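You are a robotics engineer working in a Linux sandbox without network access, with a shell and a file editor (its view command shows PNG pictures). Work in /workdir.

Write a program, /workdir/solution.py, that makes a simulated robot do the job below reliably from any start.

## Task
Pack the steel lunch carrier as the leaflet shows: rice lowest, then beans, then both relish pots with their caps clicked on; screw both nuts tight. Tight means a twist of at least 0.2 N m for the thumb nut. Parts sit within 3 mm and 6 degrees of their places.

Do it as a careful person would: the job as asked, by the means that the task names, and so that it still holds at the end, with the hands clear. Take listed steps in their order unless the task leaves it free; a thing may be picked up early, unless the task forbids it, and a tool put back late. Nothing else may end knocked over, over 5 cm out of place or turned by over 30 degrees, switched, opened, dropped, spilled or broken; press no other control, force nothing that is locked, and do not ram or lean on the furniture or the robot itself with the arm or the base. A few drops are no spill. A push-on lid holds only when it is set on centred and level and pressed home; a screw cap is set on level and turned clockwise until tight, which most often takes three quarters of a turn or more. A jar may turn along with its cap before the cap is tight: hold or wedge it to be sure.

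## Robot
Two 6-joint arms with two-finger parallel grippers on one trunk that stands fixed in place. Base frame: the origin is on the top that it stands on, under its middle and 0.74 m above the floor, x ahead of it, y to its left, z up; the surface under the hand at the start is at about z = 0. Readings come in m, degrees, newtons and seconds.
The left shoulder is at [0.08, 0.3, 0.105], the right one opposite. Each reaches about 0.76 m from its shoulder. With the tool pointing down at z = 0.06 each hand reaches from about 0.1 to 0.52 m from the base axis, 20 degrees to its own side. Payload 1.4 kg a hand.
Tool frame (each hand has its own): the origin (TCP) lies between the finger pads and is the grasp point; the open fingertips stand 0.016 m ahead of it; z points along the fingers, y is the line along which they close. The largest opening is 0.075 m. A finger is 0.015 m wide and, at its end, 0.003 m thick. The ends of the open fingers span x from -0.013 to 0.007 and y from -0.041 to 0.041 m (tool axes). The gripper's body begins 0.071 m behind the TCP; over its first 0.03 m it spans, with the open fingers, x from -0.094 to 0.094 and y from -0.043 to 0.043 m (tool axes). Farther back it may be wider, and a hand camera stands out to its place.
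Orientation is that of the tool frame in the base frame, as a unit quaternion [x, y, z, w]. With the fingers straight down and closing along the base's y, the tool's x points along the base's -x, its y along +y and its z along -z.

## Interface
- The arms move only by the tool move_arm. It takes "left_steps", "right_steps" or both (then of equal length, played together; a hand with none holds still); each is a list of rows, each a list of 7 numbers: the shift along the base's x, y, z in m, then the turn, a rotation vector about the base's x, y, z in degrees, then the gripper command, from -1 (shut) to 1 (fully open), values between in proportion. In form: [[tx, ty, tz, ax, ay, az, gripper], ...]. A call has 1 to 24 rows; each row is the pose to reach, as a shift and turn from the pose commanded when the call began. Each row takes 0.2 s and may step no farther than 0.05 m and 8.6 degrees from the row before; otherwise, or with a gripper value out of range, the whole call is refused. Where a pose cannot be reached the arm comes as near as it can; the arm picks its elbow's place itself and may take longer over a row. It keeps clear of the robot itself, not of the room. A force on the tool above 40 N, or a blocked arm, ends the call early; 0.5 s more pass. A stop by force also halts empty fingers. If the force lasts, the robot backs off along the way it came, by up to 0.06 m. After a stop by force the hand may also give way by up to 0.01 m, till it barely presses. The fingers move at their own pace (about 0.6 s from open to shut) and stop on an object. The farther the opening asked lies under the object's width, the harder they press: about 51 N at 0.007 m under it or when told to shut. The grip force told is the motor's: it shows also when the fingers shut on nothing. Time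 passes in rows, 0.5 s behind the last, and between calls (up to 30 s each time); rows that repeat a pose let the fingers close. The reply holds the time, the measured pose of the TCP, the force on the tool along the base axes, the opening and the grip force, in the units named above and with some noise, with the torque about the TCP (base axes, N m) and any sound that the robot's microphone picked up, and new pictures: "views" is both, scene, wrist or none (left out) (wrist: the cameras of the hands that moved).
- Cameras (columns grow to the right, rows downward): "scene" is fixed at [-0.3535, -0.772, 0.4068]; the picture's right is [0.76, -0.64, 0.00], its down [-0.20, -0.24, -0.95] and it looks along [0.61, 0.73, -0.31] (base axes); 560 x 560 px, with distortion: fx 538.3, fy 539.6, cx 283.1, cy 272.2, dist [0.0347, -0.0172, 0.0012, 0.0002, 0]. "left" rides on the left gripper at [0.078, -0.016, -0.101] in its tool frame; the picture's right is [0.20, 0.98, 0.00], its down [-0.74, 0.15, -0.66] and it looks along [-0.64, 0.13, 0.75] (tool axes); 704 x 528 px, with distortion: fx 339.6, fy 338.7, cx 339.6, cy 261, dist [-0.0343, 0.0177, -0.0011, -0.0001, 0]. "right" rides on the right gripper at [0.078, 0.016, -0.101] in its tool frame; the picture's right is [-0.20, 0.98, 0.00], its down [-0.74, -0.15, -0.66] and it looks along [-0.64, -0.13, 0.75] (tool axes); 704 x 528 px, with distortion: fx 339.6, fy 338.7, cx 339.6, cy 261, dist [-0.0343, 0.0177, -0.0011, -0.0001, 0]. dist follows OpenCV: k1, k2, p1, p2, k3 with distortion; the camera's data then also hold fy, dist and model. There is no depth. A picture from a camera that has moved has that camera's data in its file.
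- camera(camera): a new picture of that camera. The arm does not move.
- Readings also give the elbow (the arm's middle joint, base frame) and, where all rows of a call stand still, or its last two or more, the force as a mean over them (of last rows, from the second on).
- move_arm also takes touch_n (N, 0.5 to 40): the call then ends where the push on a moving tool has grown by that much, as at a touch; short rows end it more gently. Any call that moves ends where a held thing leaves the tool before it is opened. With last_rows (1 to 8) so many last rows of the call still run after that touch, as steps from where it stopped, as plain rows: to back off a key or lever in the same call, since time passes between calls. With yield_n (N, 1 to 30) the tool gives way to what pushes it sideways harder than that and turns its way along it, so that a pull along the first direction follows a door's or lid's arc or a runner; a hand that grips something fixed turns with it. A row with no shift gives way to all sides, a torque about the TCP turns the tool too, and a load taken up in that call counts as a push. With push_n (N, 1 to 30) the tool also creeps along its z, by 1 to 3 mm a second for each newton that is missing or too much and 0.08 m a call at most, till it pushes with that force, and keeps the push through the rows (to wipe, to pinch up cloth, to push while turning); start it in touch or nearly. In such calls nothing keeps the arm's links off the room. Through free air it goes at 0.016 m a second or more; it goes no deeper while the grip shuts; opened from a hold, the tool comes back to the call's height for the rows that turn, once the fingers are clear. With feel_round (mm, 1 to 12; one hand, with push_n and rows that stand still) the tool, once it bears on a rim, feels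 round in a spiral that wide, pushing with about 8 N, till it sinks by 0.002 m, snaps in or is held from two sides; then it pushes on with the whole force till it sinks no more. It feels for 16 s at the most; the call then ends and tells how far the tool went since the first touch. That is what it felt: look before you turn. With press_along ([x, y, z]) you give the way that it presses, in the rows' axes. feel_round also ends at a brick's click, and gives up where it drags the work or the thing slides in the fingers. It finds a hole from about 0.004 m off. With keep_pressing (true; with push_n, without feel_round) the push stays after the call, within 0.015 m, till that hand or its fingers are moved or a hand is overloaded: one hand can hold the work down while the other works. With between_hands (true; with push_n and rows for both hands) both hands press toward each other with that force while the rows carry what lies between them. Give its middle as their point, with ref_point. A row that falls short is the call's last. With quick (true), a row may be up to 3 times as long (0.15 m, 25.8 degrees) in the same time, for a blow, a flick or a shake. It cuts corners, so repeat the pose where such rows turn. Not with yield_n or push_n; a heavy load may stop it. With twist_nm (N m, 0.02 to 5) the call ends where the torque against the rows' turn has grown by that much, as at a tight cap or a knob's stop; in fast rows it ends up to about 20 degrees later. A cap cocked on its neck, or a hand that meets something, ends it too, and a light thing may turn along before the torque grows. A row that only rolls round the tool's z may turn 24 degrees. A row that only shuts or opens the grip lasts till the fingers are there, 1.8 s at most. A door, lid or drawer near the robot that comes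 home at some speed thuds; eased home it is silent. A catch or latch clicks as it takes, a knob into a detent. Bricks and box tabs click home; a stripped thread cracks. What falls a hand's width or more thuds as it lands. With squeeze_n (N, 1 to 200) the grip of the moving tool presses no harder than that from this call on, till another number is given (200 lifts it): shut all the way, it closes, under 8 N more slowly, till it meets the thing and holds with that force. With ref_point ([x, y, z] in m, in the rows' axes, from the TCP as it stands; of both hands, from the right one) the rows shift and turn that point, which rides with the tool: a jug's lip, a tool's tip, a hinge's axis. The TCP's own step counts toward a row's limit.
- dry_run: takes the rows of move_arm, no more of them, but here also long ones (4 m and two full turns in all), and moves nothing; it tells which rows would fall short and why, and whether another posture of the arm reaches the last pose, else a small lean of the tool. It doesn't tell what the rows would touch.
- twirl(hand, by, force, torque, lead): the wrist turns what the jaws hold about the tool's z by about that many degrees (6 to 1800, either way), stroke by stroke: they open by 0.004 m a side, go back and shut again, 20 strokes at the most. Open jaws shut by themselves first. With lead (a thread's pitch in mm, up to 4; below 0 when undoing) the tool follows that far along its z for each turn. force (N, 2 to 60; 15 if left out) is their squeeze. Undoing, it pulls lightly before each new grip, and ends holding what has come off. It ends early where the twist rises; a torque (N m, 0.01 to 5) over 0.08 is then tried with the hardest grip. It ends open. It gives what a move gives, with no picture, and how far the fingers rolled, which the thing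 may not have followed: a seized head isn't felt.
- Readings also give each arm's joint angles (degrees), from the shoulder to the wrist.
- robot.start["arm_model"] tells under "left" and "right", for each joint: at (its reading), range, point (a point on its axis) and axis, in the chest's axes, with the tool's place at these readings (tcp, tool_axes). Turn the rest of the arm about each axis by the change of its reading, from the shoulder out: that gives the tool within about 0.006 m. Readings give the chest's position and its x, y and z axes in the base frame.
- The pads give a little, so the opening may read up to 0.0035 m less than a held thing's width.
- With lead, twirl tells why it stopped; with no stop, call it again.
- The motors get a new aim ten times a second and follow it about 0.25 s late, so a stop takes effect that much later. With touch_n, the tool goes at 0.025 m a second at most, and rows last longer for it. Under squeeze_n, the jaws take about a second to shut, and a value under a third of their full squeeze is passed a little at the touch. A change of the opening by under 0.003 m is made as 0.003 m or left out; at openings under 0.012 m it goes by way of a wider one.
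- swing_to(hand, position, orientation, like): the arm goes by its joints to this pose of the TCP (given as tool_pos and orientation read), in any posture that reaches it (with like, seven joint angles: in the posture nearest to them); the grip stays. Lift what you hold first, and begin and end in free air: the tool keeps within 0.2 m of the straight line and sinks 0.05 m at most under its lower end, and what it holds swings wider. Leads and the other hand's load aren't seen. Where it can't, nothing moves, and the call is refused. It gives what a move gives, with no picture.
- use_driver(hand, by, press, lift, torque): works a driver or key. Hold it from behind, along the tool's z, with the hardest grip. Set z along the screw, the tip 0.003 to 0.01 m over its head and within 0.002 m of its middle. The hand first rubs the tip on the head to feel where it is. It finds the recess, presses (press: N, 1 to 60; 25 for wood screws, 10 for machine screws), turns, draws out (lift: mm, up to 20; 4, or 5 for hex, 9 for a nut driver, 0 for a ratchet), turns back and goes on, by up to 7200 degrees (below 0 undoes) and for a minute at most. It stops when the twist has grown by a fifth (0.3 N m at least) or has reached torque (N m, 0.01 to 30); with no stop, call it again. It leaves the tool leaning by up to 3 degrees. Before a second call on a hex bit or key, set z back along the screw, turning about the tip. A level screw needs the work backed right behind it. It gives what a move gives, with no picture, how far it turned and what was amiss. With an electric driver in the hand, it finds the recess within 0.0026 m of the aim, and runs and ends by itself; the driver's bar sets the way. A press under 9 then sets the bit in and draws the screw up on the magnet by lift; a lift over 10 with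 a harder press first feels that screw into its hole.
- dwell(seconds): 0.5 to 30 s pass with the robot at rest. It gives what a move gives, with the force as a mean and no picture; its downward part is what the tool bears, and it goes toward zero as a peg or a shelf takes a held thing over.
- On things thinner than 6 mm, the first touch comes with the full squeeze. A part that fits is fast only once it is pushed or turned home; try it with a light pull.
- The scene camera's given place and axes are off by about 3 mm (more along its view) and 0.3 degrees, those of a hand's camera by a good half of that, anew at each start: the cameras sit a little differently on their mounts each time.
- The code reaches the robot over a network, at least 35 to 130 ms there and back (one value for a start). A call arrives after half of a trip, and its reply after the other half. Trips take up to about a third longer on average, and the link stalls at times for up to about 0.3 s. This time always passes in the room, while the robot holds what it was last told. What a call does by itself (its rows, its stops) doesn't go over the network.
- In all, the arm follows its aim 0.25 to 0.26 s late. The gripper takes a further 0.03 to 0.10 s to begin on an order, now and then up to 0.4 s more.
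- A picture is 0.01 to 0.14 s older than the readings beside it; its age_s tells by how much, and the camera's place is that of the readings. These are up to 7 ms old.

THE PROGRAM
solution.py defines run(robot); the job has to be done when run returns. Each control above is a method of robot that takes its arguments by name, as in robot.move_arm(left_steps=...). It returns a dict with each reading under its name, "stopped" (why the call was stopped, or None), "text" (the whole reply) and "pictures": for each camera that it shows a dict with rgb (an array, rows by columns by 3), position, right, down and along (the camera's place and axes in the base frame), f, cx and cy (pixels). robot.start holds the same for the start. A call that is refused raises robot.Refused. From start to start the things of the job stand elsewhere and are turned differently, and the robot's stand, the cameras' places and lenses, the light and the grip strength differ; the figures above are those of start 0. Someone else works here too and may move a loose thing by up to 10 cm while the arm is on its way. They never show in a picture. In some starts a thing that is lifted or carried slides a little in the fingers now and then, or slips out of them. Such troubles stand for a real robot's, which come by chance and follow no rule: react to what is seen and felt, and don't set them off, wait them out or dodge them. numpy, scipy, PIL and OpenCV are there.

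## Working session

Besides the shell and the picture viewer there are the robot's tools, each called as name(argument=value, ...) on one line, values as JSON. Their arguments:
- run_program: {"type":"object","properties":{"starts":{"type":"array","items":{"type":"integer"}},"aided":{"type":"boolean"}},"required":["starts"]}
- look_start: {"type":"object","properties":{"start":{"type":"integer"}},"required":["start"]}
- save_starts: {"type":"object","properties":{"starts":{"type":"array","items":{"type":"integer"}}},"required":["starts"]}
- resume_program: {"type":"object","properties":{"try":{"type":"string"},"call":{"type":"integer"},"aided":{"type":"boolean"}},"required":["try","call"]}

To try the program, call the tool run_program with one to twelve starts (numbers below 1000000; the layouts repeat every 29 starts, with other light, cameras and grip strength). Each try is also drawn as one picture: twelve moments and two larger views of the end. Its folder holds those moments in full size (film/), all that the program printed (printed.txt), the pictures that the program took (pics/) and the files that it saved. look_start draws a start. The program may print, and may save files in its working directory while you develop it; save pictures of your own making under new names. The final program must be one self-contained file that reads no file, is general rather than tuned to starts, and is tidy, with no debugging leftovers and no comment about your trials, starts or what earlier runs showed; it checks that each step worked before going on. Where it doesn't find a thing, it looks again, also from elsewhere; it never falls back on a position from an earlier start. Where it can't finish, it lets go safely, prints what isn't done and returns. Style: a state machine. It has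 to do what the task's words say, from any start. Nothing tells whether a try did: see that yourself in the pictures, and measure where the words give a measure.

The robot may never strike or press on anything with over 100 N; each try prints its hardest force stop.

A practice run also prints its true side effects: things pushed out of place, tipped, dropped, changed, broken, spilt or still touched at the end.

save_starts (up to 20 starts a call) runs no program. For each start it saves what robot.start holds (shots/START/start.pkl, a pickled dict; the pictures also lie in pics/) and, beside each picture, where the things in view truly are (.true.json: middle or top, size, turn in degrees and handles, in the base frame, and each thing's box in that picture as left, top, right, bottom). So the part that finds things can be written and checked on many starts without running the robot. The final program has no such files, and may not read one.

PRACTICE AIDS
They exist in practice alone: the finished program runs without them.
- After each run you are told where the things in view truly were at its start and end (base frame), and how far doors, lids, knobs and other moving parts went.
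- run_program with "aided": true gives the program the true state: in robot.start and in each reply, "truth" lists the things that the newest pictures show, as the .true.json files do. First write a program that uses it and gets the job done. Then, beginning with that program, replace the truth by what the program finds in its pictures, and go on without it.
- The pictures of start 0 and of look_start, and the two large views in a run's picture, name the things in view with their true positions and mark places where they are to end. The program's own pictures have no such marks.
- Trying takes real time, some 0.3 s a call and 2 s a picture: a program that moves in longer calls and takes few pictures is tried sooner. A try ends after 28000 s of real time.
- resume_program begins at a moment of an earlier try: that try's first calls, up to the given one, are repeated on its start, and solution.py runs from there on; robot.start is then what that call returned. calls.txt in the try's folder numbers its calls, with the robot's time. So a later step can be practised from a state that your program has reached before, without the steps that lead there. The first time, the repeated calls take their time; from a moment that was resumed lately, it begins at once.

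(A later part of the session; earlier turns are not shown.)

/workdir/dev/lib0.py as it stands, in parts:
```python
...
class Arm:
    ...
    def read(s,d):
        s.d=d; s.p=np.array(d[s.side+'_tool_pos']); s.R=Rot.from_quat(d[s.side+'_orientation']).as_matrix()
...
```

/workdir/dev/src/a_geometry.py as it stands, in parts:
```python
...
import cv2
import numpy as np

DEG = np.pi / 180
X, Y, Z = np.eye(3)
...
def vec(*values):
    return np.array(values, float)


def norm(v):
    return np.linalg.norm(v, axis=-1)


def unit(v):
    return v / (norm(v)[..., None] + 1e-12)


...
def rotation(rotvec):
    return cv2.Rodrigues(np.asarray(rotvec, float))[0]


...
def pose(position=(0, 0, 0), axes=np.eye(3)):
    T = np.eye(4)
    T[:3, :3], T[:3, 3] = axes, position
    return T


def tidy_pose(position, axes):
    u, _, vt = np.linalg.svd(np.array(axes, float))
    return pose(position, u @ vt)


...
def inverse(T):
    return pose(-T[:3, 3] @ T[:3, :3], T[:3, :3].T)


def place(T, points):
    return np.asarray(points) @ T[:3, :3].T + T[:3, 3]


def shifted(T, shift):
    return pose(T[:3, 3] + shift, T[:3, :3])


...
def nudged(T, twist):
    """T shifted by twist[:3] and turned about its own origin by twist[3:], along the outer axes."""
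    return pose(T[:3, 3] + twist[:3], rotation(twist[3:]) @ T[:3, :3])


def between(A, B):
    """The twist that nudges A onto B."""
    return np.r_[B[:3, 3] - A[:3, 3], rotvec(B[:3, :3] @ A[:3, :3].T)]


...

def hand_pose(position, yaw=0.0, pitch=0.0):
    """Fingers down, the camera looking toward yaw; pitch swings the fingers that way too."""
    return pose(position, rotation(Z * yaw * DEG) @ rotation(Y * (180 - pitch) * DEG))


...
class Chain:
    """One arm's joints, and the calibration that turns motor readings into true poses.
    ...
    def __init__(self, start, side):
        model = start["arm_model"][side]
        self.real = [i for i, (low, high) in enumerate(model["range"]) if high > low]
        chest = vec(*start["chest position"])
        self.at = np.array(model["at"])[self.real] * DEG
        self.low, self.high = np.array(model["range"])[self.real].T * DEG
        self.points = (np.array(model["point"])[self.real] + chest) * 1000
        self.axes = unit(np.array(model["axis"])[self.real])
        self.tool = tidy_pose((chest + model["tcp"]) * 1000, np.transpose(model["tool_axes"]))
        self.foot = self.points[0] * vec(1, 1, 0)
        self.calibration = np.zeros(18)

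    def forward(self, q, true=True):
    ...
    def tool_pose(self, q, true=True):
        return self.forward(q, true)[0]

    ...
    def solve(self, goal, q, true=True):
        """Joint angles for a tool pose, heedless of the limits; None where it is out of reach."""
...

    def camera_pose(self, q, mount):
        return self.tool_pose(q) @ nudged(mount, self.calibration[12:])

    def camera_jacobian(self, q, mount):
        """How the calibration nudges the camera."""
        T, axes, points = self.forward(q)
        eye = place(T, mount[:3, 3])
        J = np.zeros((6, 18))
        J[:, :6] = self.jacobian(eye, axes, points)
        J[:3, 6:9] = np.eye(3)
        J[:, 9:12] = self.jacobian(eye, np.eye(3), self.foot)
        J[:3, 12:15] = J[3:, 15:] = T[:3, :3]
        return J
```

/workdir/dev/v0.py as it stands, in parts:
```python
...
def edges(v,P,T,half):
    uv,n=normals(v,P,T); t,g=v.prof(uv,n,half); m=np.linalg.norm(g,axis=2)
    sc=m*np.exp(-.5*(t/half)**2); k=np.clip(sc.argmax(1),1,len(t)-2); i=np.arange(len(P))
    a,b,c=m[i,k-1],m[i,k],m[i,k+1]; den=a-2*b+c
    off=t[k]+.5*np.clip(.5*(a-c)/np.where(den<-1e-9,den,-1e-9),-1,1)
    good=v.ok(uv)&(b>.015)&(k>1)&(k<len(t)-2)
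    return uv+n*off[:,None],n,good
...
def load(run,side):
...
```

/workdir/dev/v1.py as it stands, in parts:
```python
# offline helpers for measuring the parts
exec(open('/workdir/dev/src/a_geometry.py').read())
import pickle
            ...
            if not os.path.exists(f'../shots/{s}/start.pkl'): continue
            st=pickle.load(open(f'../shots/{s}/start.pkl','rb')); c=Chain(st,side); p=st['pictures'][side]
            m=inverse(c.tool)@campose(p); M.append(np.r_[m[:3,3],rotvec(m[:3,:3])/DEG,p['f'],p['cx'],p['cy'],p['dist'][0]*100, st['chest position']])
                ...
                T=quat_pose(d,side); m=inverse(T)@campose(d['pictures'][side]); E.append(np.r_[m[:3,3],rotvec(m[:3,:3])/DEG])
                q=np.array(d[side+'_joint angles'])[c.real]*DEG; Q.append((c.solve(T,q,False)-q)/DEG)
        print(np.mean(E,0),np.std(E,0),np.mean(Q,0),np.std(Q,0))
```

View /tmp/m.png

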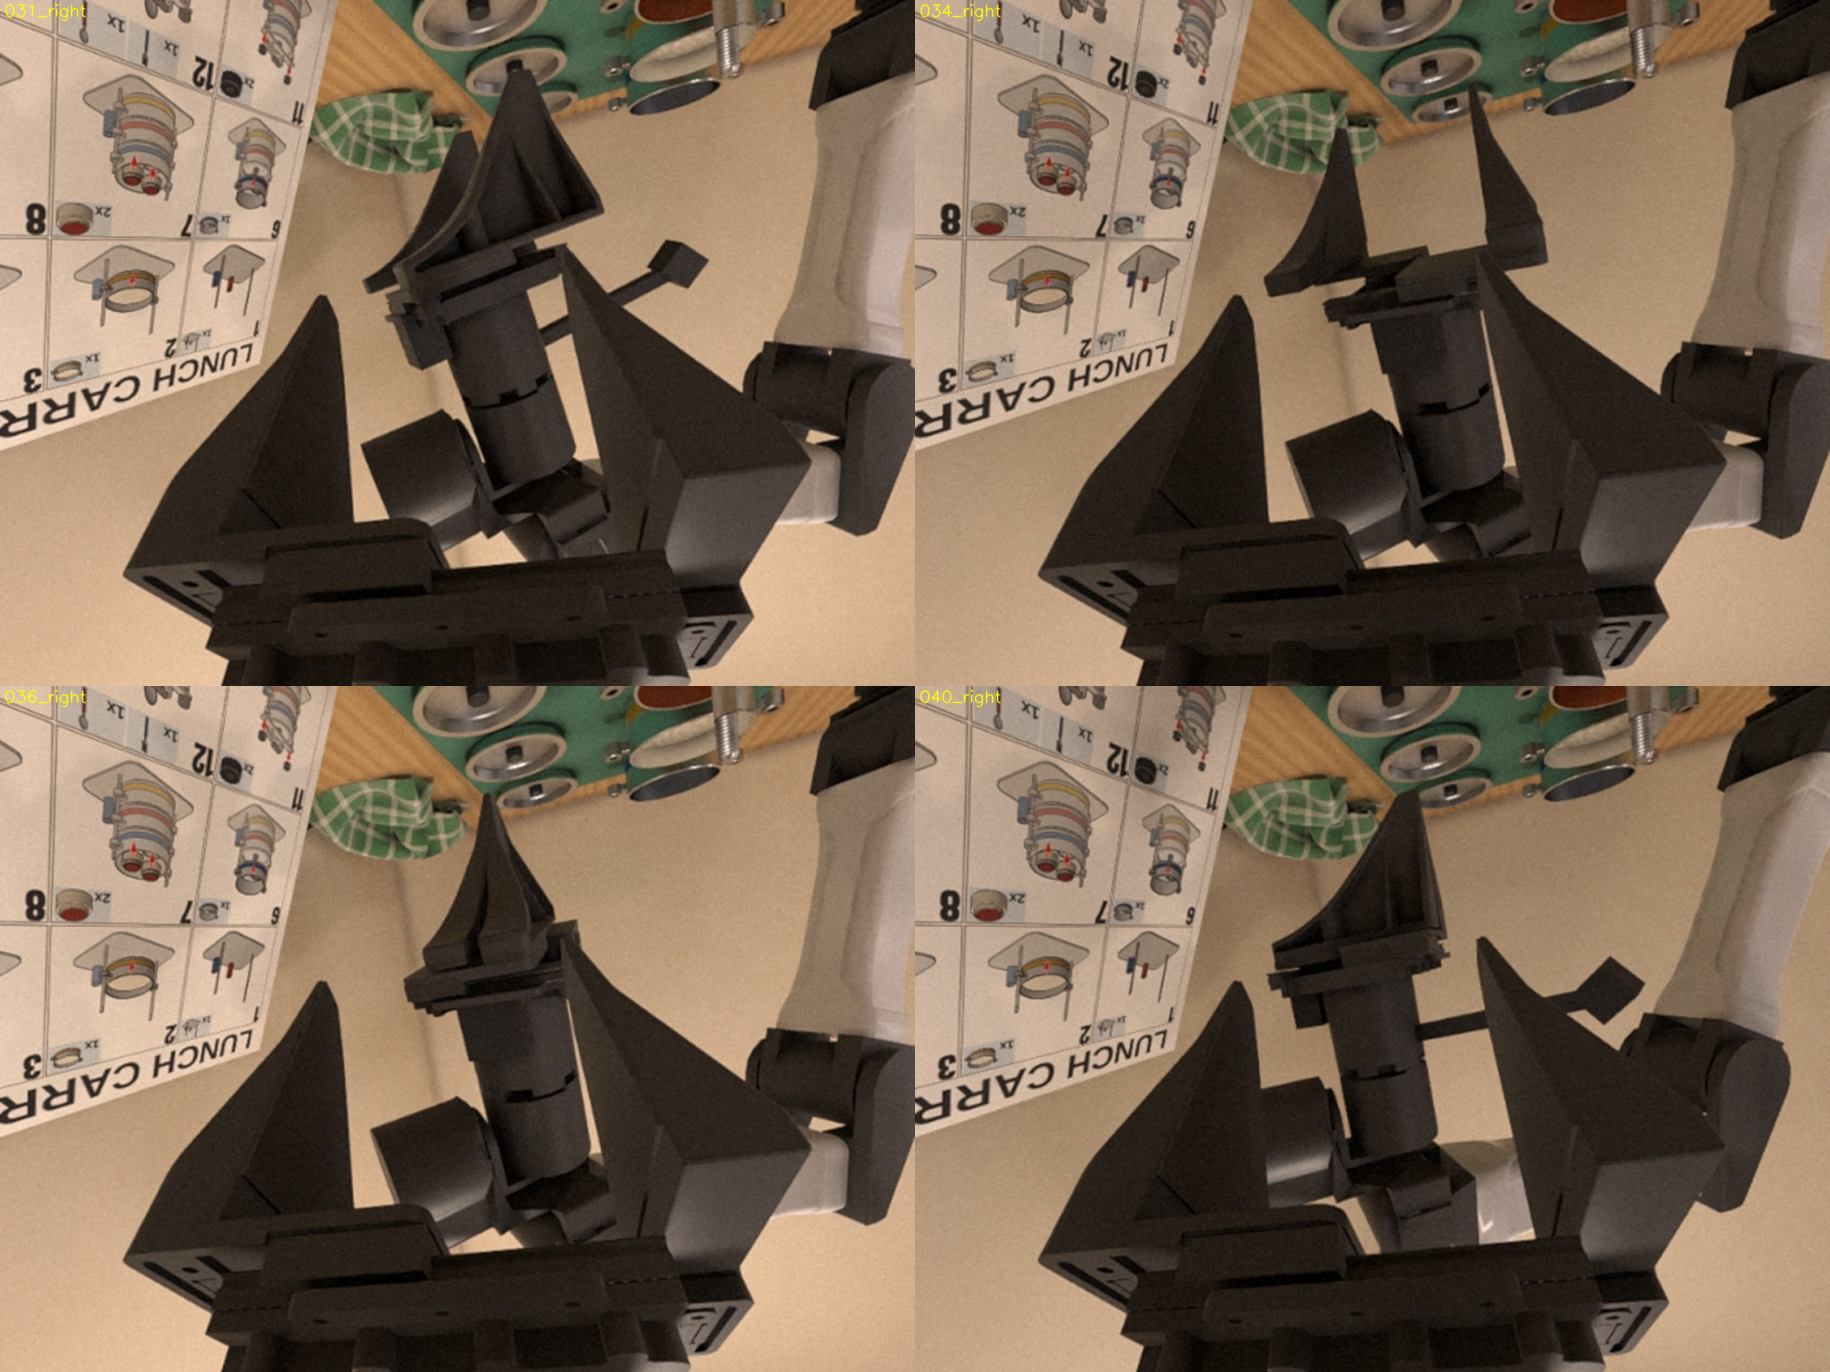

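```bash
cd /workdir/dev; cat > src/c_vision.py <<'E'


# ---------------------------------------------------------------- pictures

class View:
    """One picture of a hand camera, with the arm's joints when it was taken."""

    def __init__(self, picture, chain, q, width):
        rgb = picture["rgb"].astype(np.float32)
        self.image = cv2.GaussianBlur(rgb / max(np.percentile(rgb, 90), 30.0), (0, 0), 0.8).astype(np.float32)
        self.focal = vec(picture["f"], picture.get("fy", picture["f"]))
        self.middle = vec(picture["cx"], picture["cy"])
        self.dist = vec(*picture.get("dist", np.zeros(5)))
        self.chain, self.q, self.width = chain, q, width
        self.slack = np.zeros(6)
        self.update()
        self.clear = np.zeros(rgb.shape[:2], np.uint8)
        self.clear[5:-5, 5:-5] = 1

    def update(self):
        self.pose = nudged(self.chain.camera_pose(self.q), self.slack)
        self.eye = self.pose[:3, 3]

    @property
    def tool(self):
        return self.pose @ inverse(self.chain.camera_on_tool)

    def project(self, points):
        local = (points - self.eye) @ self.pose[:3, :3]
        depth = np.maximum(local[..., 2], 1.0)
        x, y = local[..., 0] / depth, local[..., 1] / depth
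        k1, k2, p1, p2, _ = self.dist
        r2 = np.minimum(x * x + y * y, 4.0)
        gain = 1 + r2 * (k1 + r2 * k2)
        return np.stack([x * gain + 2 * p1 * x * y + p2 * (r2 + 2 * x * x),
                         y * gain + 2 * p2 * x * y + p1 * (r2 + 2 * y * y)], -1) * self.focal + self.middle

    def hide(self, corners, margin=5):
        """Disregard what lies behind the convex body with these corners."""
        hull = cv2.convexHull(np.clip(self.project(corners), -5000, 5000).astype(np.int32))
        cv2.fillConvexPoly(self.clear, hull, 0)
        cv2.polylines(self.clear, [hull], True, 0, 2 * margin)

    def hide_hand(self):
        for corners in hand_bodies(self.width):
            self.hide(place(self.tool, corners))
        return self

    def lookup(self, table, pixels):
        rows, columns = self.clear.shape
        return table[np.clip(pixels[..., 1] + 0.5, 0, rows - 1).astype(int),
                     np.clip(pixels[..., 0] + 0.5, 0, columns - 1).astype(int)]

    def colours(self, points):
        pixels = self.project(points)
        return self.lookup(self.image, pixels)[self.lookup(self.clear, pixels) > 0]

    def trace(self, outline, T, shifts=0.0):
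        """An outline's points at pose T, their pixels, the outward normals there, and which are in sight."""
        points = place(T, outline[:, 0:3]) + shifts
        ray = points - self.eye
        outward = np.cross(ray, outline[:, 3:6] @ T[:3, :3].T)
        gap, swell = norm(outward), outline[:, 12]
        bulge = swell / np.sqrt(np.maximum(1 - (swell / (gap + 1e-9)) ** 2, 0.1))
        outward = unit(outward)
        points = points + outward * bulge[..., None]
        pixels = self.project(points)
        along = unit(self.project(points + outline[:, 3:6] @ T[:3, :3].T * 0.1) - pixels)
        normals = along[..., ::-1] * vec(-1, 1)
        facing = outline[:, 6:9] @ T[:3, :3].T
        seen = (self.lookup(self.clear, pixels) > 0) & ((facing * ray).sum(-1) <= -swell * norm(facing))
        return points, pixels, normals, seen & (gap > 0.15 * norm(ray))

    def measure(self, outline, T, reach):
        """Seek each edge within reach pixels: the points, how far outward the edges lie, their normals and weights."""
        points, pixels, normals, seen = self.trace(outline, T)
        points, pixels, normals, tone = points[seen], pixels[seen], normals[seen], outline[seen, 9:12]
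        if not len(points):
            return points, np.zeros(0), normals, np.zeros(0)
        steps = np.arange(-reach - 1.5, reach + 1.6, 0.5)
        profile = 0
        for aside in (-1.2, 0, 1.2):
            where = (pixels + aside * normals[:, ::-1] * vec(1, -1))[:, None] + normals[:, None] * steps[:, None]
            profile = profile + cv2.remap(self.image, where.astype(np.float32), None, cv2.INTER_LINEAR,
                                          borderMode=cv2.BORDER_REPLICATE) / 3
        steps, strength = steps[2:-2], toned(profile[:, :-4] - profile[:, 4:], tone[:, None])
        left, middle, right = strength[:, :-2], strength[:, 1:-1], strength[:, 2:]
        merit = middle * (middle > left) * (middle >= right) * np.exp(-(steps[1:-1] / reach) ** 2)
        best = (np.arange(len(points)), merit.argmax(1))
        left, middle, right = left[best], middle[best], right[best]
        offsets = steps[1:-1][best[1]] + np.clip((right - left) / (4 * np.maximum(2 * middle - left - right, 1e-6)), -1, 1)
        return points, offsets, normals, np.clip((middle - 0.02) / 0.06, 0, 1) * (merit[best] > 0)


def toned(difference, tone):
    """How well a colour step from outside to inside agrees with a tone; without a tone any step counts."""
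    return np.where(norm(tone) > 0, (difference * tone).sum(-1), norm(difference))


# ---------------------------------------------------------------- finding and fitting things

STANDING = vec(5, 5, 0.3, 0.1 * DEG, 0.1 * DEG, 5 * DEG)
VIEW_SLACK = vec(0.25, 0.25, 0.25, 0.08 * DEG, 0.08 * DEG, 0.08 * DEG)


@dataclass(eq=False)
class Thing:
    """A shape at a pose; spread tells how far a fit may take it from the pose it was expected at."""

    outline: np.ndarray
    pose: np.ndarray
    spread: np.ndarray = field(default_factory=STANDING.copy)

    @property
    def at(self):
        return self.pose[:3, 3]


def match(views, outline, T, shifts, blur):
    """For each shift of pose T: how much of the outline shows in the pictures, from -1 to 1."""
    total = count = 0
    for view in views:
        _, pixels, normals, seen = view.trace(outline, T, shifts[:, None])
        inside, outside = (view.lookup(view.image, pixels + side * blur * normals) for side in (-1, 1))
        step = toned(inside - outside, outline[:, 9:12]) / (0.05 + 0.03 * (inside + outside).sum(-1))
        total, count = total + (np.clip(step, -1, 1) * seen).sum(1), count + seen.sum(1)
    return total / np.maximum(count, 0.5 * len(outline))


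def search(views, outline, around, reach, pitch, yaws=(0,), blur=2.5, apart=20, most=1):
    """The best poses, level with the pose around and within reach of it, each with its match."""
    xs, ys = (np.arange(-(r // pitch), r // pitch + 1) * pitch for r in np.broadcast_to(reach, 2))
    shifts = np.array([(x, y, 0.0) for x in xs for y in ys])
    poses = [nudged(around, vec(0, 0, 0, 0, 0, yaw * DEG)) for yaw in yaws]
    blocks = np.array_split(shifts, 1 + len(shifts) * len(outline) // 100000)
    scores = np.array([np.concatenate([match(views, outline, T, block, blur) for block in blocks]) for T in poses])
    found = []
    while len(found) < most and scores.max() > 0:
        turn, shift = np.unravel_index(scores.argmax(), scores.shape)
        found.append((shifted(poses[turn], shifts[shift]), scores[turn, shift]))
        scores[:, norm(shifts - shifts[shift]) < apart] = 0
    return found


def edge_terms(view, thing, reach):
    """Edge offsets in pixels, their weights, and how nudging the thing and the camera moves the outline."""
    points, offsets, normals, weights = view.measure(thing.outline, thing.pose, reach)
    pixels = view.project(points)
    slope = np.stack([((view.project(points + 0.1 * axis) - pixels) * normals).sum(-1) for axis in np.eye(3)], -1) / 0.1
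    return offsets, weights, np.c_[slope, np.cross(points - thing.at, slope), -slope, -np.cross(points - view.eye, slope)]


def adjust(sightings, reaches=(6, 4, 3, 2, 2), chains=()):
    """Fit the things of all (view, thing) pairs to their edges, and with them these arms' calibration."""
    views = list(dict.fromkeys(view for view, _ in sightings))
    things = list(dict.fromkeys(thing for _, thing in sightings))
    expected = {thing: thing.pose for thing in things}
    owners = views + things + list(chains)
    spreads = [VIEW_SLACK] * len(views) + [thing.spread for thing in things] + [chain.SPREAD for chain in chains]
    ends = np.cumsum([len(spread) for spread in spreads])
    slots = {owner: np.arange(end - len(spread), end) for owner, spread, end in zip(owners, spreads, ends)}
    stiffness = np.concatenate(spreads) ** -2.0
    for reach in reaches:
        strain = np.concatenate([view.slack for view in views] + [between(expected[t], t.pose) for t in things]
                                + [chain.calibration for chain in chains])
        mounts = {view: view.chain.camera_jacobian(view.q) for view in views if view.chain in chains}
        terms = []
        for view, thing in sightings:
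            offsets, weights, J = edge_terms(view, thing, reach)
            index = np.r_[slots[thing], slots[view]]
            if view in mounts:
                J, index = np.c_[J, J[:, 6:] @ mounts[view]], np.r_[index, slots[view.chain]]
            terms.append((offsets, weights, J, index))
        step = np.zeros(len(strain))
        for scale in reach * vec(1, 0.5, 0.25, 0.2):
            H, g = np.diag(stiffness), -stiffness * strain
            for offsets, weights, J, index in terms:
                weighted = J.T * weights / (1 + ((offsets - J @ step[index]) / scale) ** 2) ** 2
                H[np.ix_(index, index)] += weighted @ J
                g[index] += weighted @ offsets
            step = np.linalg.solve(H, g)
        for chain in chains:
            chain.calibration = chain.calibration + step[slots[chain]]
        for thing in things:
            thing.pose = nudged(thing.pose, step[slots[thing]])
        for view in views:
            view.slack = view.slack + step[slots[view]]
            view.update()


def fit(views, thing, reaches=(6, 4, 3, 2, 2)):
    adjust([(view, thing) for view in views], reaches)
    return support(views, thing)


def support(views, thing):
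    """The share of a thing's outline in sight that lies on edges."""
    hits = [weights * (np.abs(offsets) < 1) for _, offsets, _, weights in
            (view.measure(thing.outline, thing.pose, 3) for view in views)]
    return sum(map(np.sum, hits)) / max(sum(map(len, hits)), 0.3 * len(thing.outline))
E
python3 - <<'E'
s=open('/workdir/dev/src/a_geometry.py').read()
s=s.replace('''        self.calibration = np.zeros(18)
''','''        self.mount = inverse(self.tool) @ picture_pose(start["pictures"][side])
        self.calibration = np.zeros(18)
''')
s=s.replace('''    def camera_pose(self, q, mount):
        return self.tool_pose(q) @ nudged(mount, self.calibration[12:])

    def camera_jacobian(self, q, mount):''','''    @property
    def camera_on_tool(self):
        return nudged(self.mount, self.calibration[12:])

    def camera_pose(self, q):
        return self.tool_pose(q) @ self.camera_on_tool

    def camera_jacobian(self, q):''').replace("place(T, mount[:3, 3])","place(T, self.mount[:3, 3])")
s=s.replace('''def hand_pose(''','''def picture_pose(picture):
    return tidy_pose(vec(*picture["position"]) * 1000, np.transpose([picture[axis] for axis in ("right", "down", "along")]))


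def read_pose(reply, side):
    return pose(vec(*reply[side + "_tool_pos"]) * 1000, Rotation.from_quat(reply[side + "_orientation"]).as_matrix())


def hand_pose(''').replace("import numpy as np\n","import numpy as np\nfrom scipy.spatial.transform import Rotation\n")
open('/workdir/dev/src/a_geometry.py','w').write(s)
E
cat > src/b_shapes.py <<'E'


# ---------------------------------------------------------------- outlines
# An outline has a row for each sample: point, tangent, the way it faces, tone and tube radius.
# The inside lies left of the tangent; the tone is the colour step from outside to inside.

ANY = vec(0, 0, 0)
BRIGHT = unit(vec(1, 1, 1))
STEEL = unit(vec(1, 0, 0.6))


def samples(points, tangents, tone, swell=0.0, facing=ANY):
    columns = [np.broadcast_to(column, (len(points), 3)) for column in (points, tangents, facing, tone)]
    return np.column_stack(columns + [np.full(len(points), float(swell))])


def ring(radius, z, tone, count, x=0.0, y=0.0, swell=0.0, side=0, arc=(0, 360)):
    """A level circle; side 1 or -1 keeps the part whose wall faces toward the eye or away from it."""
    angles = (arc[0] + (np.arange(count) + 0.5) / count * (arc[1] - arc[0])) * DEG
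    out = np.c_[np.cos(angles), np.sin(angles), np.zeros(count)]
    return samples(vec(x, y, z) + radius * out, np.cross(Z, out), tone, swell, side * out)


def line(a, b, tone, count, swell=0.0, facing=ANY):
    a, b = vec(*a), vec(*b)
    return samples(a + (b - a) * (np.arange(count)[:, None] + 0.5) / count, unit(b - a), tone, swell, facing)


def shaft(a, b, radius, tone, count):
    return np.vstack([line(a, b, tone, count, radius), line(b, a, tone, count, radius)])


def join(*outlines):
    return np.vstack(outlines)


# ---------------------------------------------------------------- the hand

def box(xs, ys, zs):
    return np.array(list(itertools.product(xs, ys, zs)), float)


def hand_bodies(width):
    """Corners of the convex pieces of the hand that its own camera sees."""
    bodies = [box((-90, 6), (-49, 49), (-100, -69)), box((-90, 14), (-26, 26), (-100, -68))]
    for side in (-1, 1):
        tip = box((-3, 8), (0, 1.5), (14,)), box((-16, 8), (0, 6), (-14,))
        root = tip[1], box((-45, 7), (0, 24), (-52,)), box((-85, 7), (0, 25), (-70,))
        bodies += [(np.vstack(piece) + Y * width / 2) * vec(1, side, 1) for piece in (tip, root)]
    return bodies
E
cat > v2.py <<'E'
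# offline: load the sources, plus drawing helpers
import pickle,os,sys,glob,json,time
for _f in ('a_geometry','b_shapes','c_vision'): exec(compile(open(f'/workdir/dev/src/{_f}.py').read(),_f,'exec'))
np.set_printoptions(precision=2,suppress=True,linewidth=220)
NOM={'left':pose((77.7,-16.1,-101.1),rotation(vec(-34.35,-27.95,74.71)*DEG)),'right':pose((77.6,16.1,-101.0),rotation(vec(-29.51,-36.23,96.83)*DEG))}
def mkview(d,side,chain,hide=True):
    q=chain.solve(read_pose(d,side),np.array(d[side+'_joint angles'])[chain.real]*DEG,False)
    v=View(d['pictures'][side],chain,q,d[side+'_width']*1000); v.rgb=d['pictures'][side]['rgb']; v.d=d
    return v.hide_hand() if hide else v
def draw(v,things,sc=2,crop=None,reach=3,mask=False,gamma=.7):
    im=(255*np.clip(v.image[:,:,::-1]*.8,0,1)**gamma).astype(np.uint8)
    if mask: im[v.clear==0]=im[v.clear==0]*[1,.7,.7]
    im=cv2.resize(im,None,fx=sc,fy=sc,interpolation=cv2.INTER_CUBIC); U=[]
    for t in things:
        P,off,n,w=v.measure(t.outline,t.pose,reach); uv=v.project(P); U.append(uv)
        for u,o,ww in zip(uv,off,w):
            cv2.circle(im,tuple(((u+.5)*sc*16-8).astype(int)),18,(0,255,0) if ww>.5 and abs(o)<.7 else (0,255,255) if ww>.3 and abs(o)<1.5 else (255,0,255),-1,cv2.LINE_AA,4)
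    if crop and len(np.vstack(U)):
        c=(np.median(np.vstack(U),0)*sc).astype(int); im=cv2.getRectSubPix(im,(crop,crop),(float(c[0]),float(c[1])))
    return im[::-1,::-1].copy()
def sheet(ims,cols,out='/tmp/m.png',labels=None):
    H=max(i.shape[0] for i in ims);W=max(i.shape[1] for i in ims)
    ims=[cv2.copyMakeBorder(i,0,H-i.shape[0],0,W-i.shape[1],0) for i in ims]
    for i,l in zip(ims,labels if labels is not None else []): cv2.putText(i,str(l),(4,16),0,.55,(0,255,255),1,cv2.LINE_AA)
    while len(ims)%cols: ims.append(np.zeros_like(ims[0]))
    cv2.imwrite(out,np.vstack([np.hstack(ims[i:i+cols]) for i in range(0,len(ims),cols)]))
def shots():
    for s in sorted(map(int,os.listdir('/workdir/shots'))):
        f=f'/workdir/shots/{s}/start.pkl'
        if os.path.exists(f): yield s,pickle.load(open(f,'rb'))
def fit_params(G,keys,items,reach=2.5,damp=1.,free=None):
    """items: list of (view,thing,builder(G,view)->outline). One Gauss-Newton step on shape parameters, things' twists marginalised."""
    K=len(keys); th=list(dict.fromkeys(t for _,t,_ in items)); N=K+6*len(th)
    H=np.diag(np.concatenate([np.full(K,damp)]+[t.spread**-2. for t in th])); g=np.zeros(N); R=[]
    for v,t,b in items:
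        t.outline=b(G,v); off,w,J=edge_terms(v,t,reach)
        if not len(off): continue
        _,uv,n,seen=v.trace(t.outline,t.pose)
        Jk=np.stack([((v.trace(b({**G,k:G[k]+.01},v),t.pose)[1]-uv)*n).sum(1)[seen]/.01 for k in keys],1)
        Jf=np.c_[Jk,J[:,:6]]; ix=np.r_[np.arange(K),K+6*th.index(t)+np.arange(6)]; w=w/(1+(off/(reach/3))**2)**2
        H[np.ix_(ix,ix)]+=(Jf.T*w)@Jf; g[ix]+=(Jf.T*w)@off; R.append(off[w>0])
    x=np.linalg.solve(H,g)
    for i,k in enumerate(keys): G[k]+=x[i]
    for i,t in enumerate(th): t.pose=nudged(t.pose,x[K+6*i:K+6*i+6])
    for v,t,b in items: t.outline=b(G,v)
    return np.median(abs(np.concatenate(R)))
def showG(G,keys=None): print({k:round(float(G[k]),2) for k in (keys or G)})
E
cat > /tmp/f.py <<'E'
exec(open('/workdir/dev/v2.py').read())
G=dict(tx=7.,ty=1.5,tz=13.,kx=7.5,ky=6.,kz=-14.,ox=6.,oy=22.,oz=-47.,ix=-2.,iy=0.,iz=10.,jx=-30.,jy=0.,jz=-40.,ex=-2.,ez=13.,gx=-5.,gy=-.0,gz=-68.)
def fingers(G,v):
    o=[]
    for s in (-1,1):
        f=lambda x,y,z:(x,s*(y+v.width/2),z)
        def ln(a,b,n): return line(f(*a),f(*b),-BRIGHT,n) if s>0 else line(f(*b),f(*a),-BRIGHT,n)
        o+=[ln((G['tx'],G['ty'],12),(G['kx'],G['ky'],-13),10),ln((G['kx'],G['ky2'],-16),(G['ox'],G['oy'],-47),20)]
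        if v.width>30: o+=[ln((G['jx'],G['jy'],-35),(G['ix'],G['iy'],9),24)]
        o+=[ln((G['ex'],-.3,G['ez']),(G['ex'],1.3,G['ez']),2)]
    return join(*o)
G['ky2']=7.; G['ex']=4.
L=pickle.load(open('../runs/007_start9/log.pkl','rb')); st=L[-1][1]
items=[]
for side,idx in (('left',(0,1,2)),('right',(7,8,9))):
    c=Chain(st,side); c.mount=NOM[side]
    for i in idx:
        v=mkview(L[i][1],side,c,False); v.pose=NOM[side].copy(); v.eye=v.pose[:3,3]
        if i==idx[0]: t=Thing(None,np.eye(4),vec(2,2,2,.3*DEG,.3*DEG,.3*DEG))
        items.append((v,t,fingers))
sheet([draw(v,[Thing(fingers(G,v),np.eye(4))],1.3) for v,t,b in items[:4]],2)
E
python3 /tmp/f.py
```

```text
(no output)
```

View /tmp/m.png

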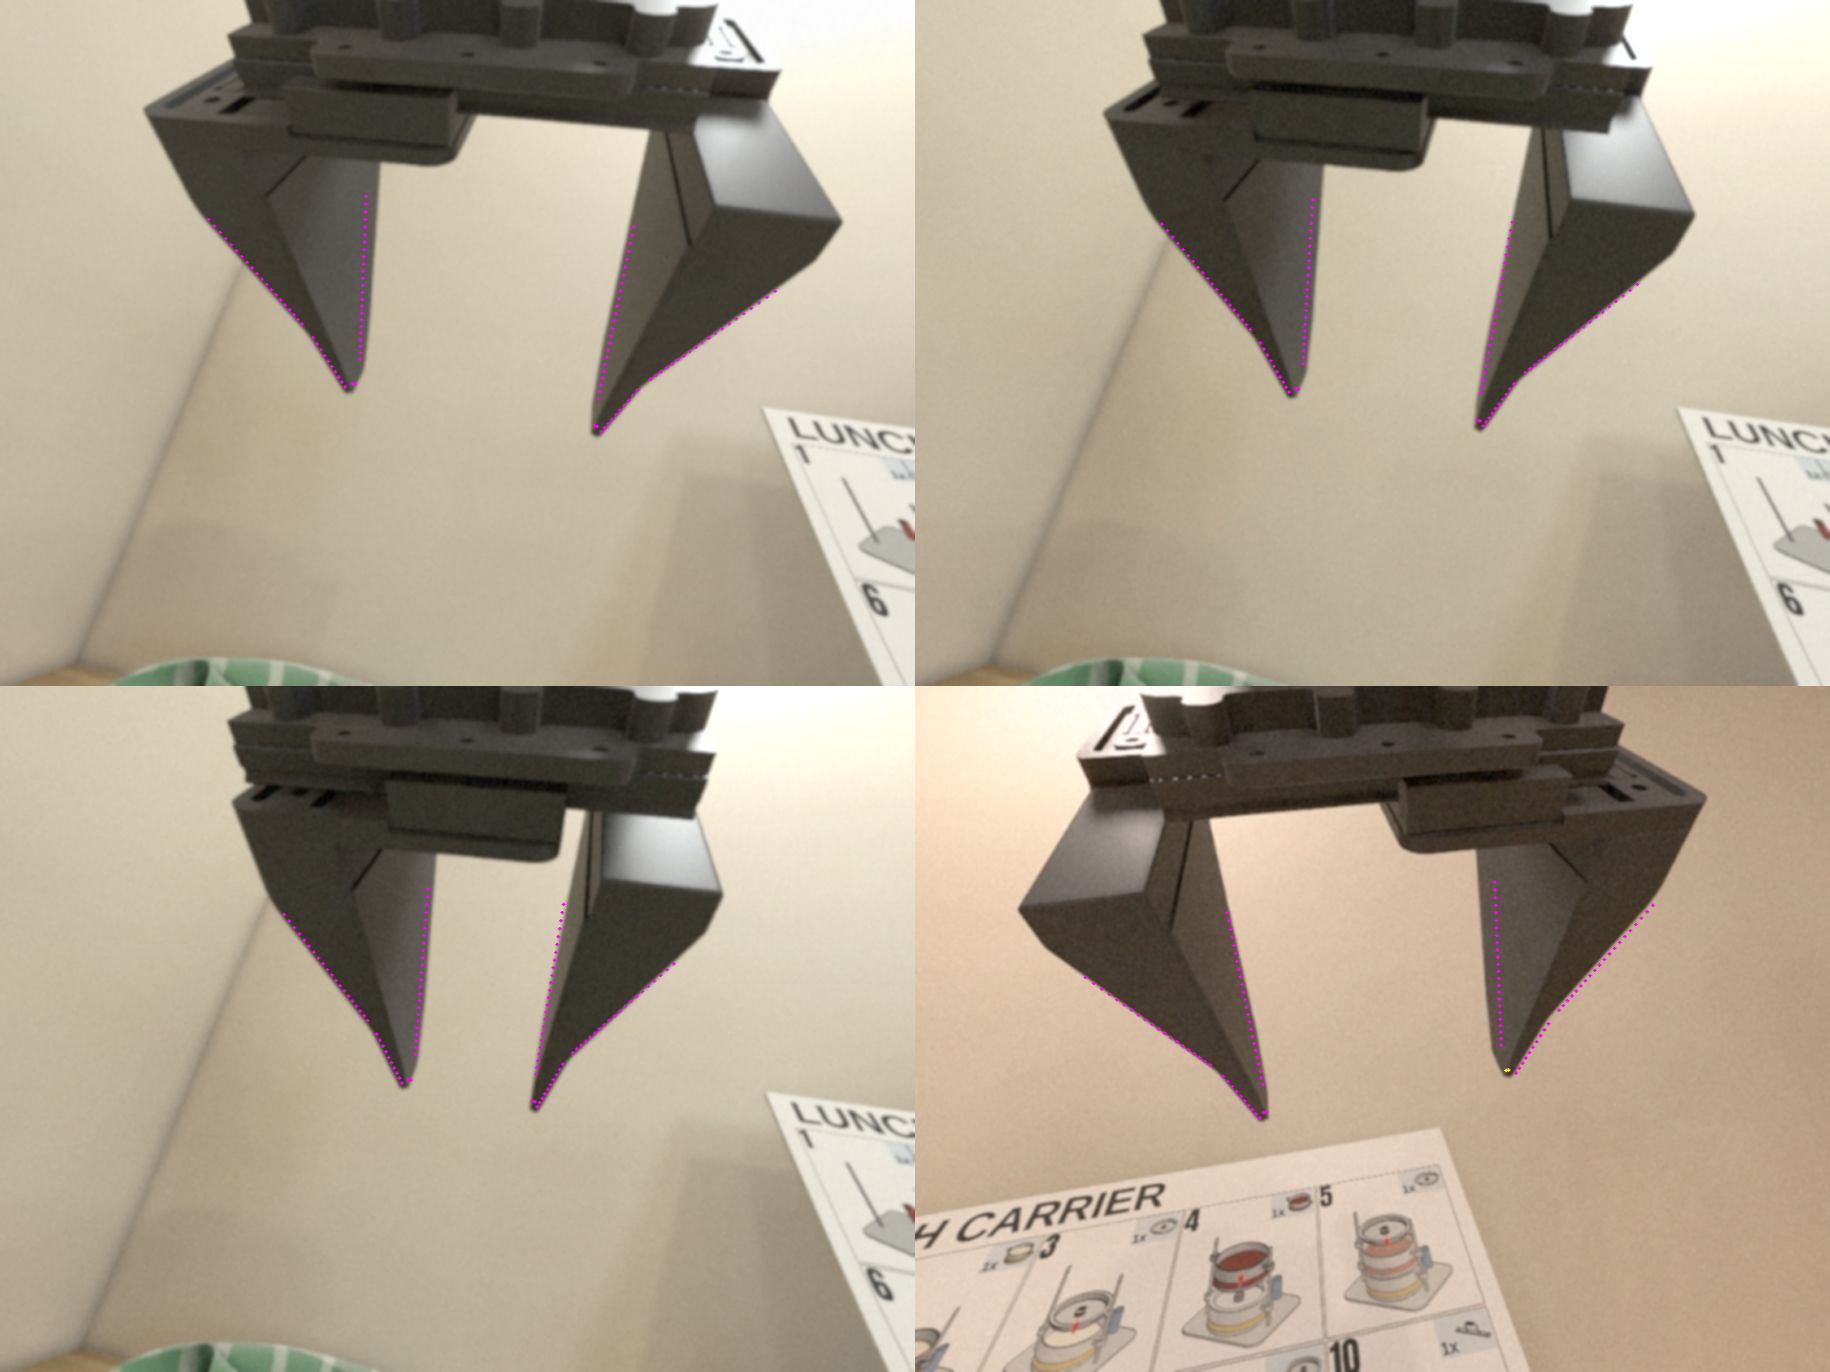

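```bash
cd /workdir/dev; cat > /tmp/f.py <<'E'
exec(open('/workdir/dev/v2.py').read())
G=dict(tx=7.,ty=1.5,kx=7.5,ky=6.,ky2=7.,ox=6.,oy=22.,ix=-2.,iy=0.,jx=-38.,jy=0.,ez=13.,ez2=13.,by=24.,by2=25.,cy=25,cy2=24,fy=24,fy2=23.5,nx=7.,nx2=-4.)
def fingers(G,v):
    o=[]; near=np.sign(v.chain.mount[1,3])
    for s in (-1,1):
        f=lambda x,y,z:(x,s*(y+v.width/2),z)
        def ln(a,b,n): return line(f(*b),f(*a),-BRIGHT,n) if s>0 else line(f(*a),f(*b),-BRIGHT,n)
        o+=[ln((G['tx'],G['ty'],11),(G['kx'],G['ky'],-12),10),ln((G['kx'],G['ky2'],-16),(G['ox'],G['oy'],-47),20)]
        o+=[ln((G['jx'],G['jy'],-35),(G['ix'],G['iy'],9),24)]
        o+=[ln((5,.3,G['ez']),(5,.9,G['ez']),3)]
        if s==near: o+=[ln((5,G['by'],-55),(5,G['by2'],-60),6)]
        else: o+=[ln((6,G['fy'],-54),(6,G['fy2'],-68),12),ln((G['nx2']+4,0,12),(G['nx']-3,0,13),5)]
    return join(*o)
L=pickle.load(open('../runs/007_start9/log.pkl','rb')); st=L[-1][1]
items=[]
def add(d,side,st,t):
    c=Chain(st,side); c.mount=NOM[side]
    v=mkview(d,side,c,False); v.pose=NOM[side].copy(); v.eye=v.pose[:3,3]; v.update=lambda:None; t.outline=fingers(G,v); items.append((v,t,fingers))
mk=lambda:Thing(None,np.eye(4),vec(1.7,1.7,1.7,.25*DEG,.25*DEG,.25*DEG))
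for side,idx in (('left',(0,1,2,3)),('right',(7,8,9,10))):
    t=mk()
    for i in idx: add(L[i][1],side,st,t)
for s,st in shots():
    for side in NOM: add(st,side,st,mk())
import __main__
VIEW_SLACK[:]=1e-6
def pri():
    # refit each mount from nominal
    for v,t,b in items[8:]+[items[0],items[4]]:
        t.pose=np.eye(4); t.outline=b(G,v); adjust([(v,t)],(12,8,5,3,2))
keys=[k for k in G if k not in('ez2','cy','cy2')]
for it in range(8):
    pri()
    for r in (6,4,3) if it<3 else (3,2): m=fit_params(G,keys,items,r,damp=3)
    E=np.array([between(np.eye(4),t.pose)*[1,1,1,1/DEG,1/DEG,1/DEG] for v,t,b in items[8:]])
    print(m,E.mean(0),E.std(0))
showG(G); print(E[0::2].mean(0),E[1::2].mean(0)); print(np.array([support([v],t) for v,t,b in items]))
sheet([draw(v,[t],1.3) for v,t,b in [items[i] for i in (0,6,10,21)]],2)
E
python3 /tmp/f.py
```

```text
0.11873107489378239 [-0.42 -0.06  2.8   0.03  0.12  0.03] [1.44 1.08 1.5  0.13 0.1  0.13]
0.10328247552843726 [-0.19 -0.05  2.81  0.05  0.08  0.06] [1.43 1.08 1.51 0.14 0.09 0.14]
0.1020903656689354 [-0.16 -0.05  2.83  0.05  0.07  0.06] [1.43 1.08 1.51 0.14 0.08 0.14]
0.09419411842073638 [-0.31 -0.05  2.87  0.04  0.06  0.05] [1.43 1.08 1.5  0.12 0.08 0.11]
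0.09160888461346335 [-0.43 -0.05  2.88  0.03  0.06  0.05] [1.43 1.08 1.51 0.12 0.08 0.1 ]
0.0915537007034313 [-0.52 -0.05  2.89  0.03  0.06  0.05] [1.43 1.08 1.51 0.11 0.08 0.11]
0.09052960190419027 [-0.58 -0.05  2.89  0.03  0.06  0.05] [1.43 1.08 1.51 0.11 0.08 0.11]
0.09006874952159814 [-0.61 -0.05  2.89  0.03  0.06  0.05] [1.43 1.08 1.51 0.11 0.08 0.11]
{'tx': 6.83, 'ty': 2.98, 'kx': 6.96, 'ky': 7.0, 'ky2': 8.0, 'ox': 7.06, 'oy': 20.91, 'ix': -7.23, 'iy': -0.43, 'jx': -47.12, 'jy': 2.09, 'ez': 14.42, 'ez2': 13.0, 'by': 26.36, 'by2': 26.5, 'cy': 25.0, 'cy2': 24.0, 'fy': 24.04, 'fy2': 24.06, 'nx': 14.45, 'nx2': -8.89}
[-1.02 -0.15  3.2   0.09  0.06  0.1 ] [-0.2   0.06  2.58 -0.02  0.05  0.  ]
[0.   0.   0.   0.93 0.01 0.01 0.   0.94 0.89 0.96 0.96 0.92 0.92 0.96 0.98 0.96 0.89 0.93 0.91 0.97 0.89 0.96 0.63 0.97 0.94 0.98 0.91 0.96 0.92 0.98 0.95 0.94 0.9  0.96 0.92 0.96 0.92 0.94 0.86 0.96 0.92 0.93 0.95
 0.96 0.92 0.96 0.94 0.94 0.94 0.94 0.87 0.93 0.9  0.94 0.92 0.95 0.9  0.92 0.89 0.96 0.92 0.98 0.94 0.96]
```

View /tmp/m.png

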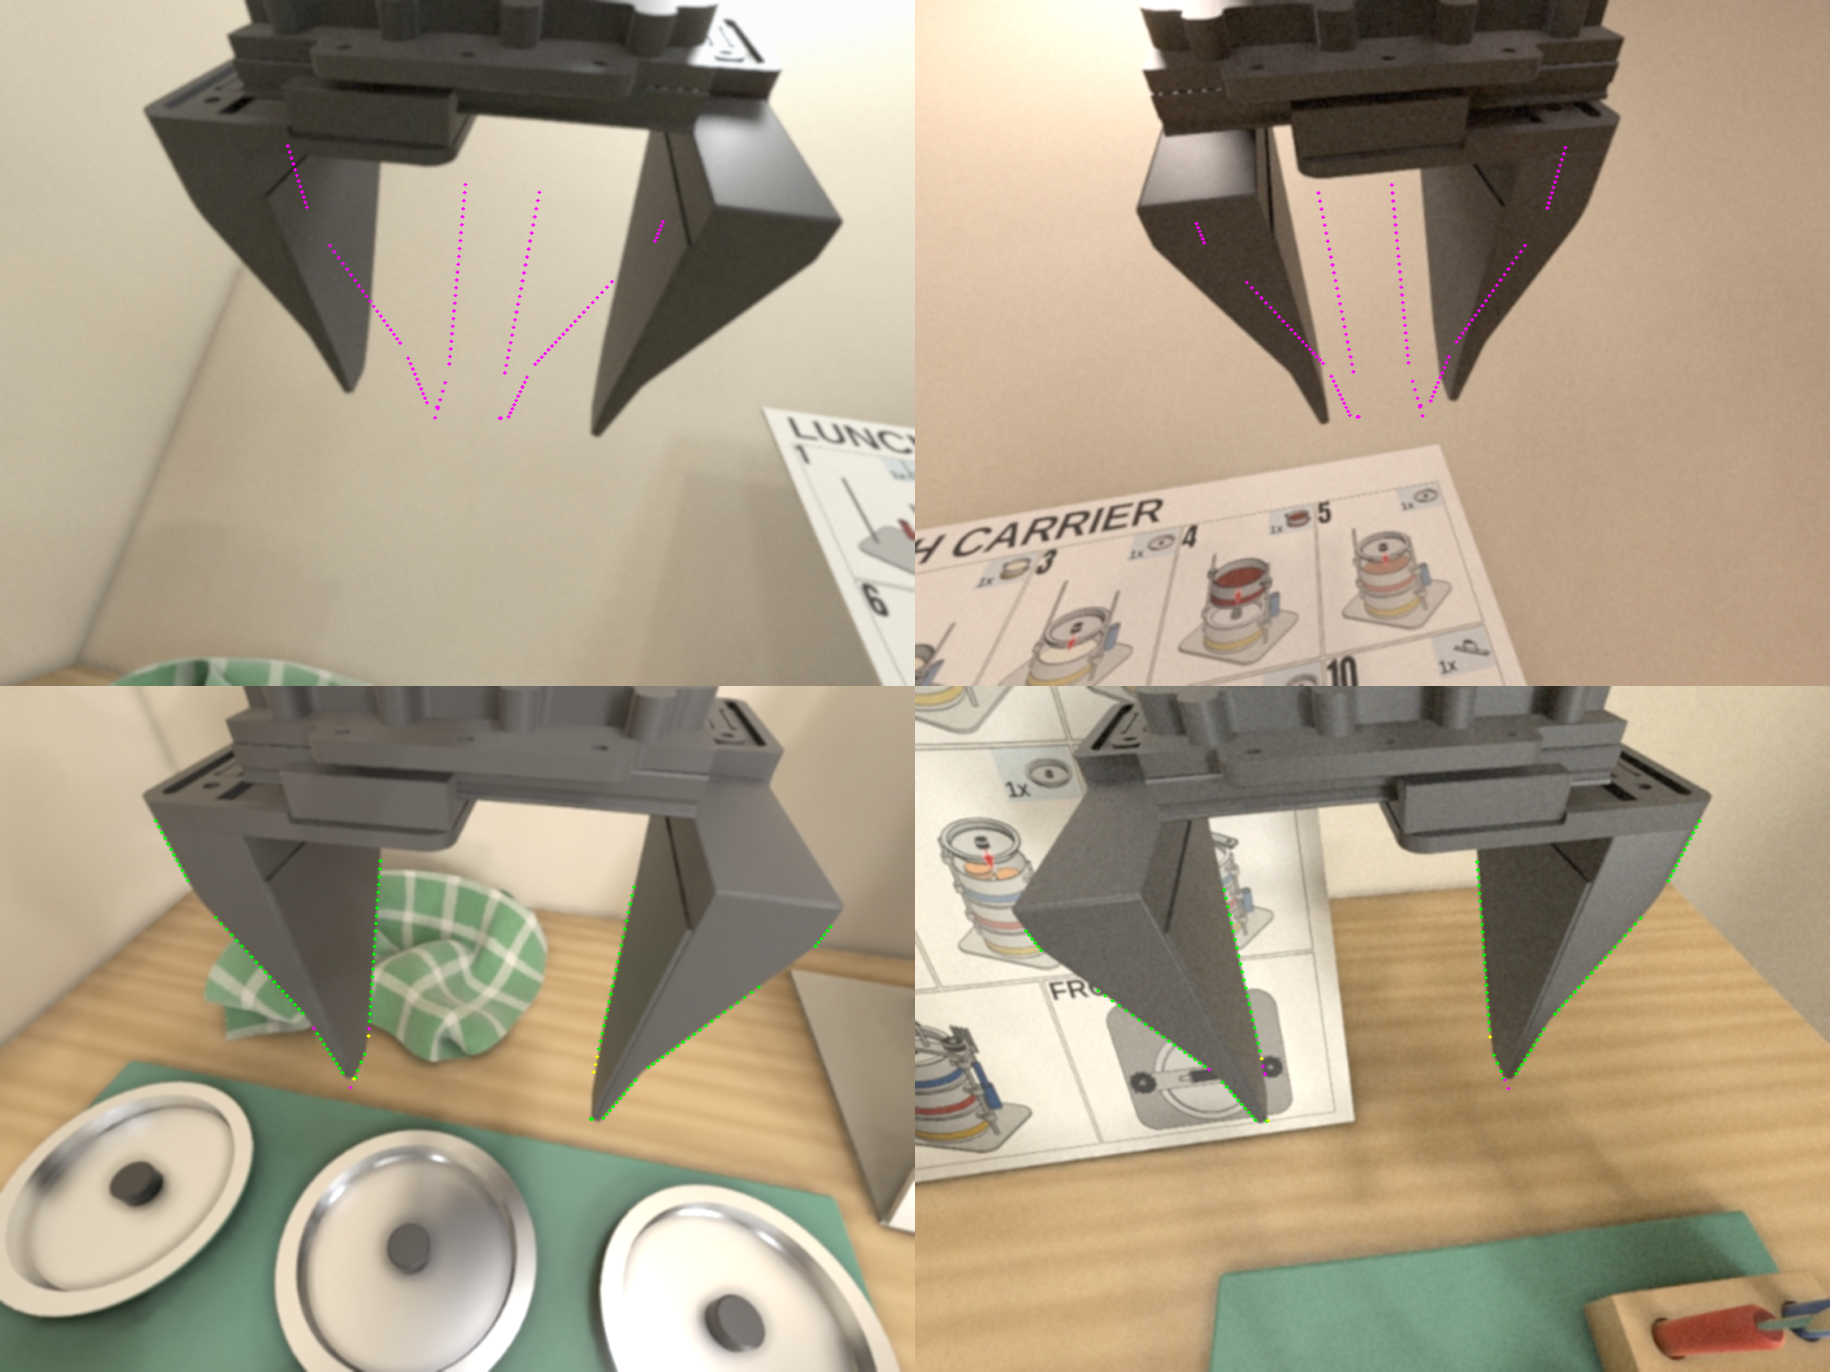

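```bash
cd /workdir/dev; cat > /tmp/f.py <<'E'
exec(open('/workdir/dev/v2.py').read())
L=pickle.load(open('../runs/007_start9/log.pkl','rb')); st=L[-1][1]
c=Chain(st,'right')
V={i:mkview(L[i][1],'right',c) for i in range(14,44)}
def crop(i,P,size=110,sc=4):
    v=V[i]; u=v.project(vec(*P)); im=cv2.getRectSubPix(v.rgb,(size,size),(float(u[0]),float(u[1])))[::-1,::-1,::-1]
    return cv2.resize((255*(im/255.)**.7).astype(np.uint8),(450,450),interpolation=cv2.INTER_CUBIC)
S=[(16,(160,-221,20),130),(17,(160,-289,20),150),(17,(228,-289,13),130),(19,(160,-396,16),120),(20,(228,-396,16),120),(24,(290,-266,25),290),(25,(290,-266,25),330),(27,(320,-380,80),280),
(24,(300,-100,20),170),(33,(260,-83,20),260),(41,(260,-83,20),380),(42,(260,-83,20),380)]
sheet([crop(*s) for s in S],4,labels=[s[0] for s in S])
E
python3 /tmp/f.py
```

```text
(no output)
```

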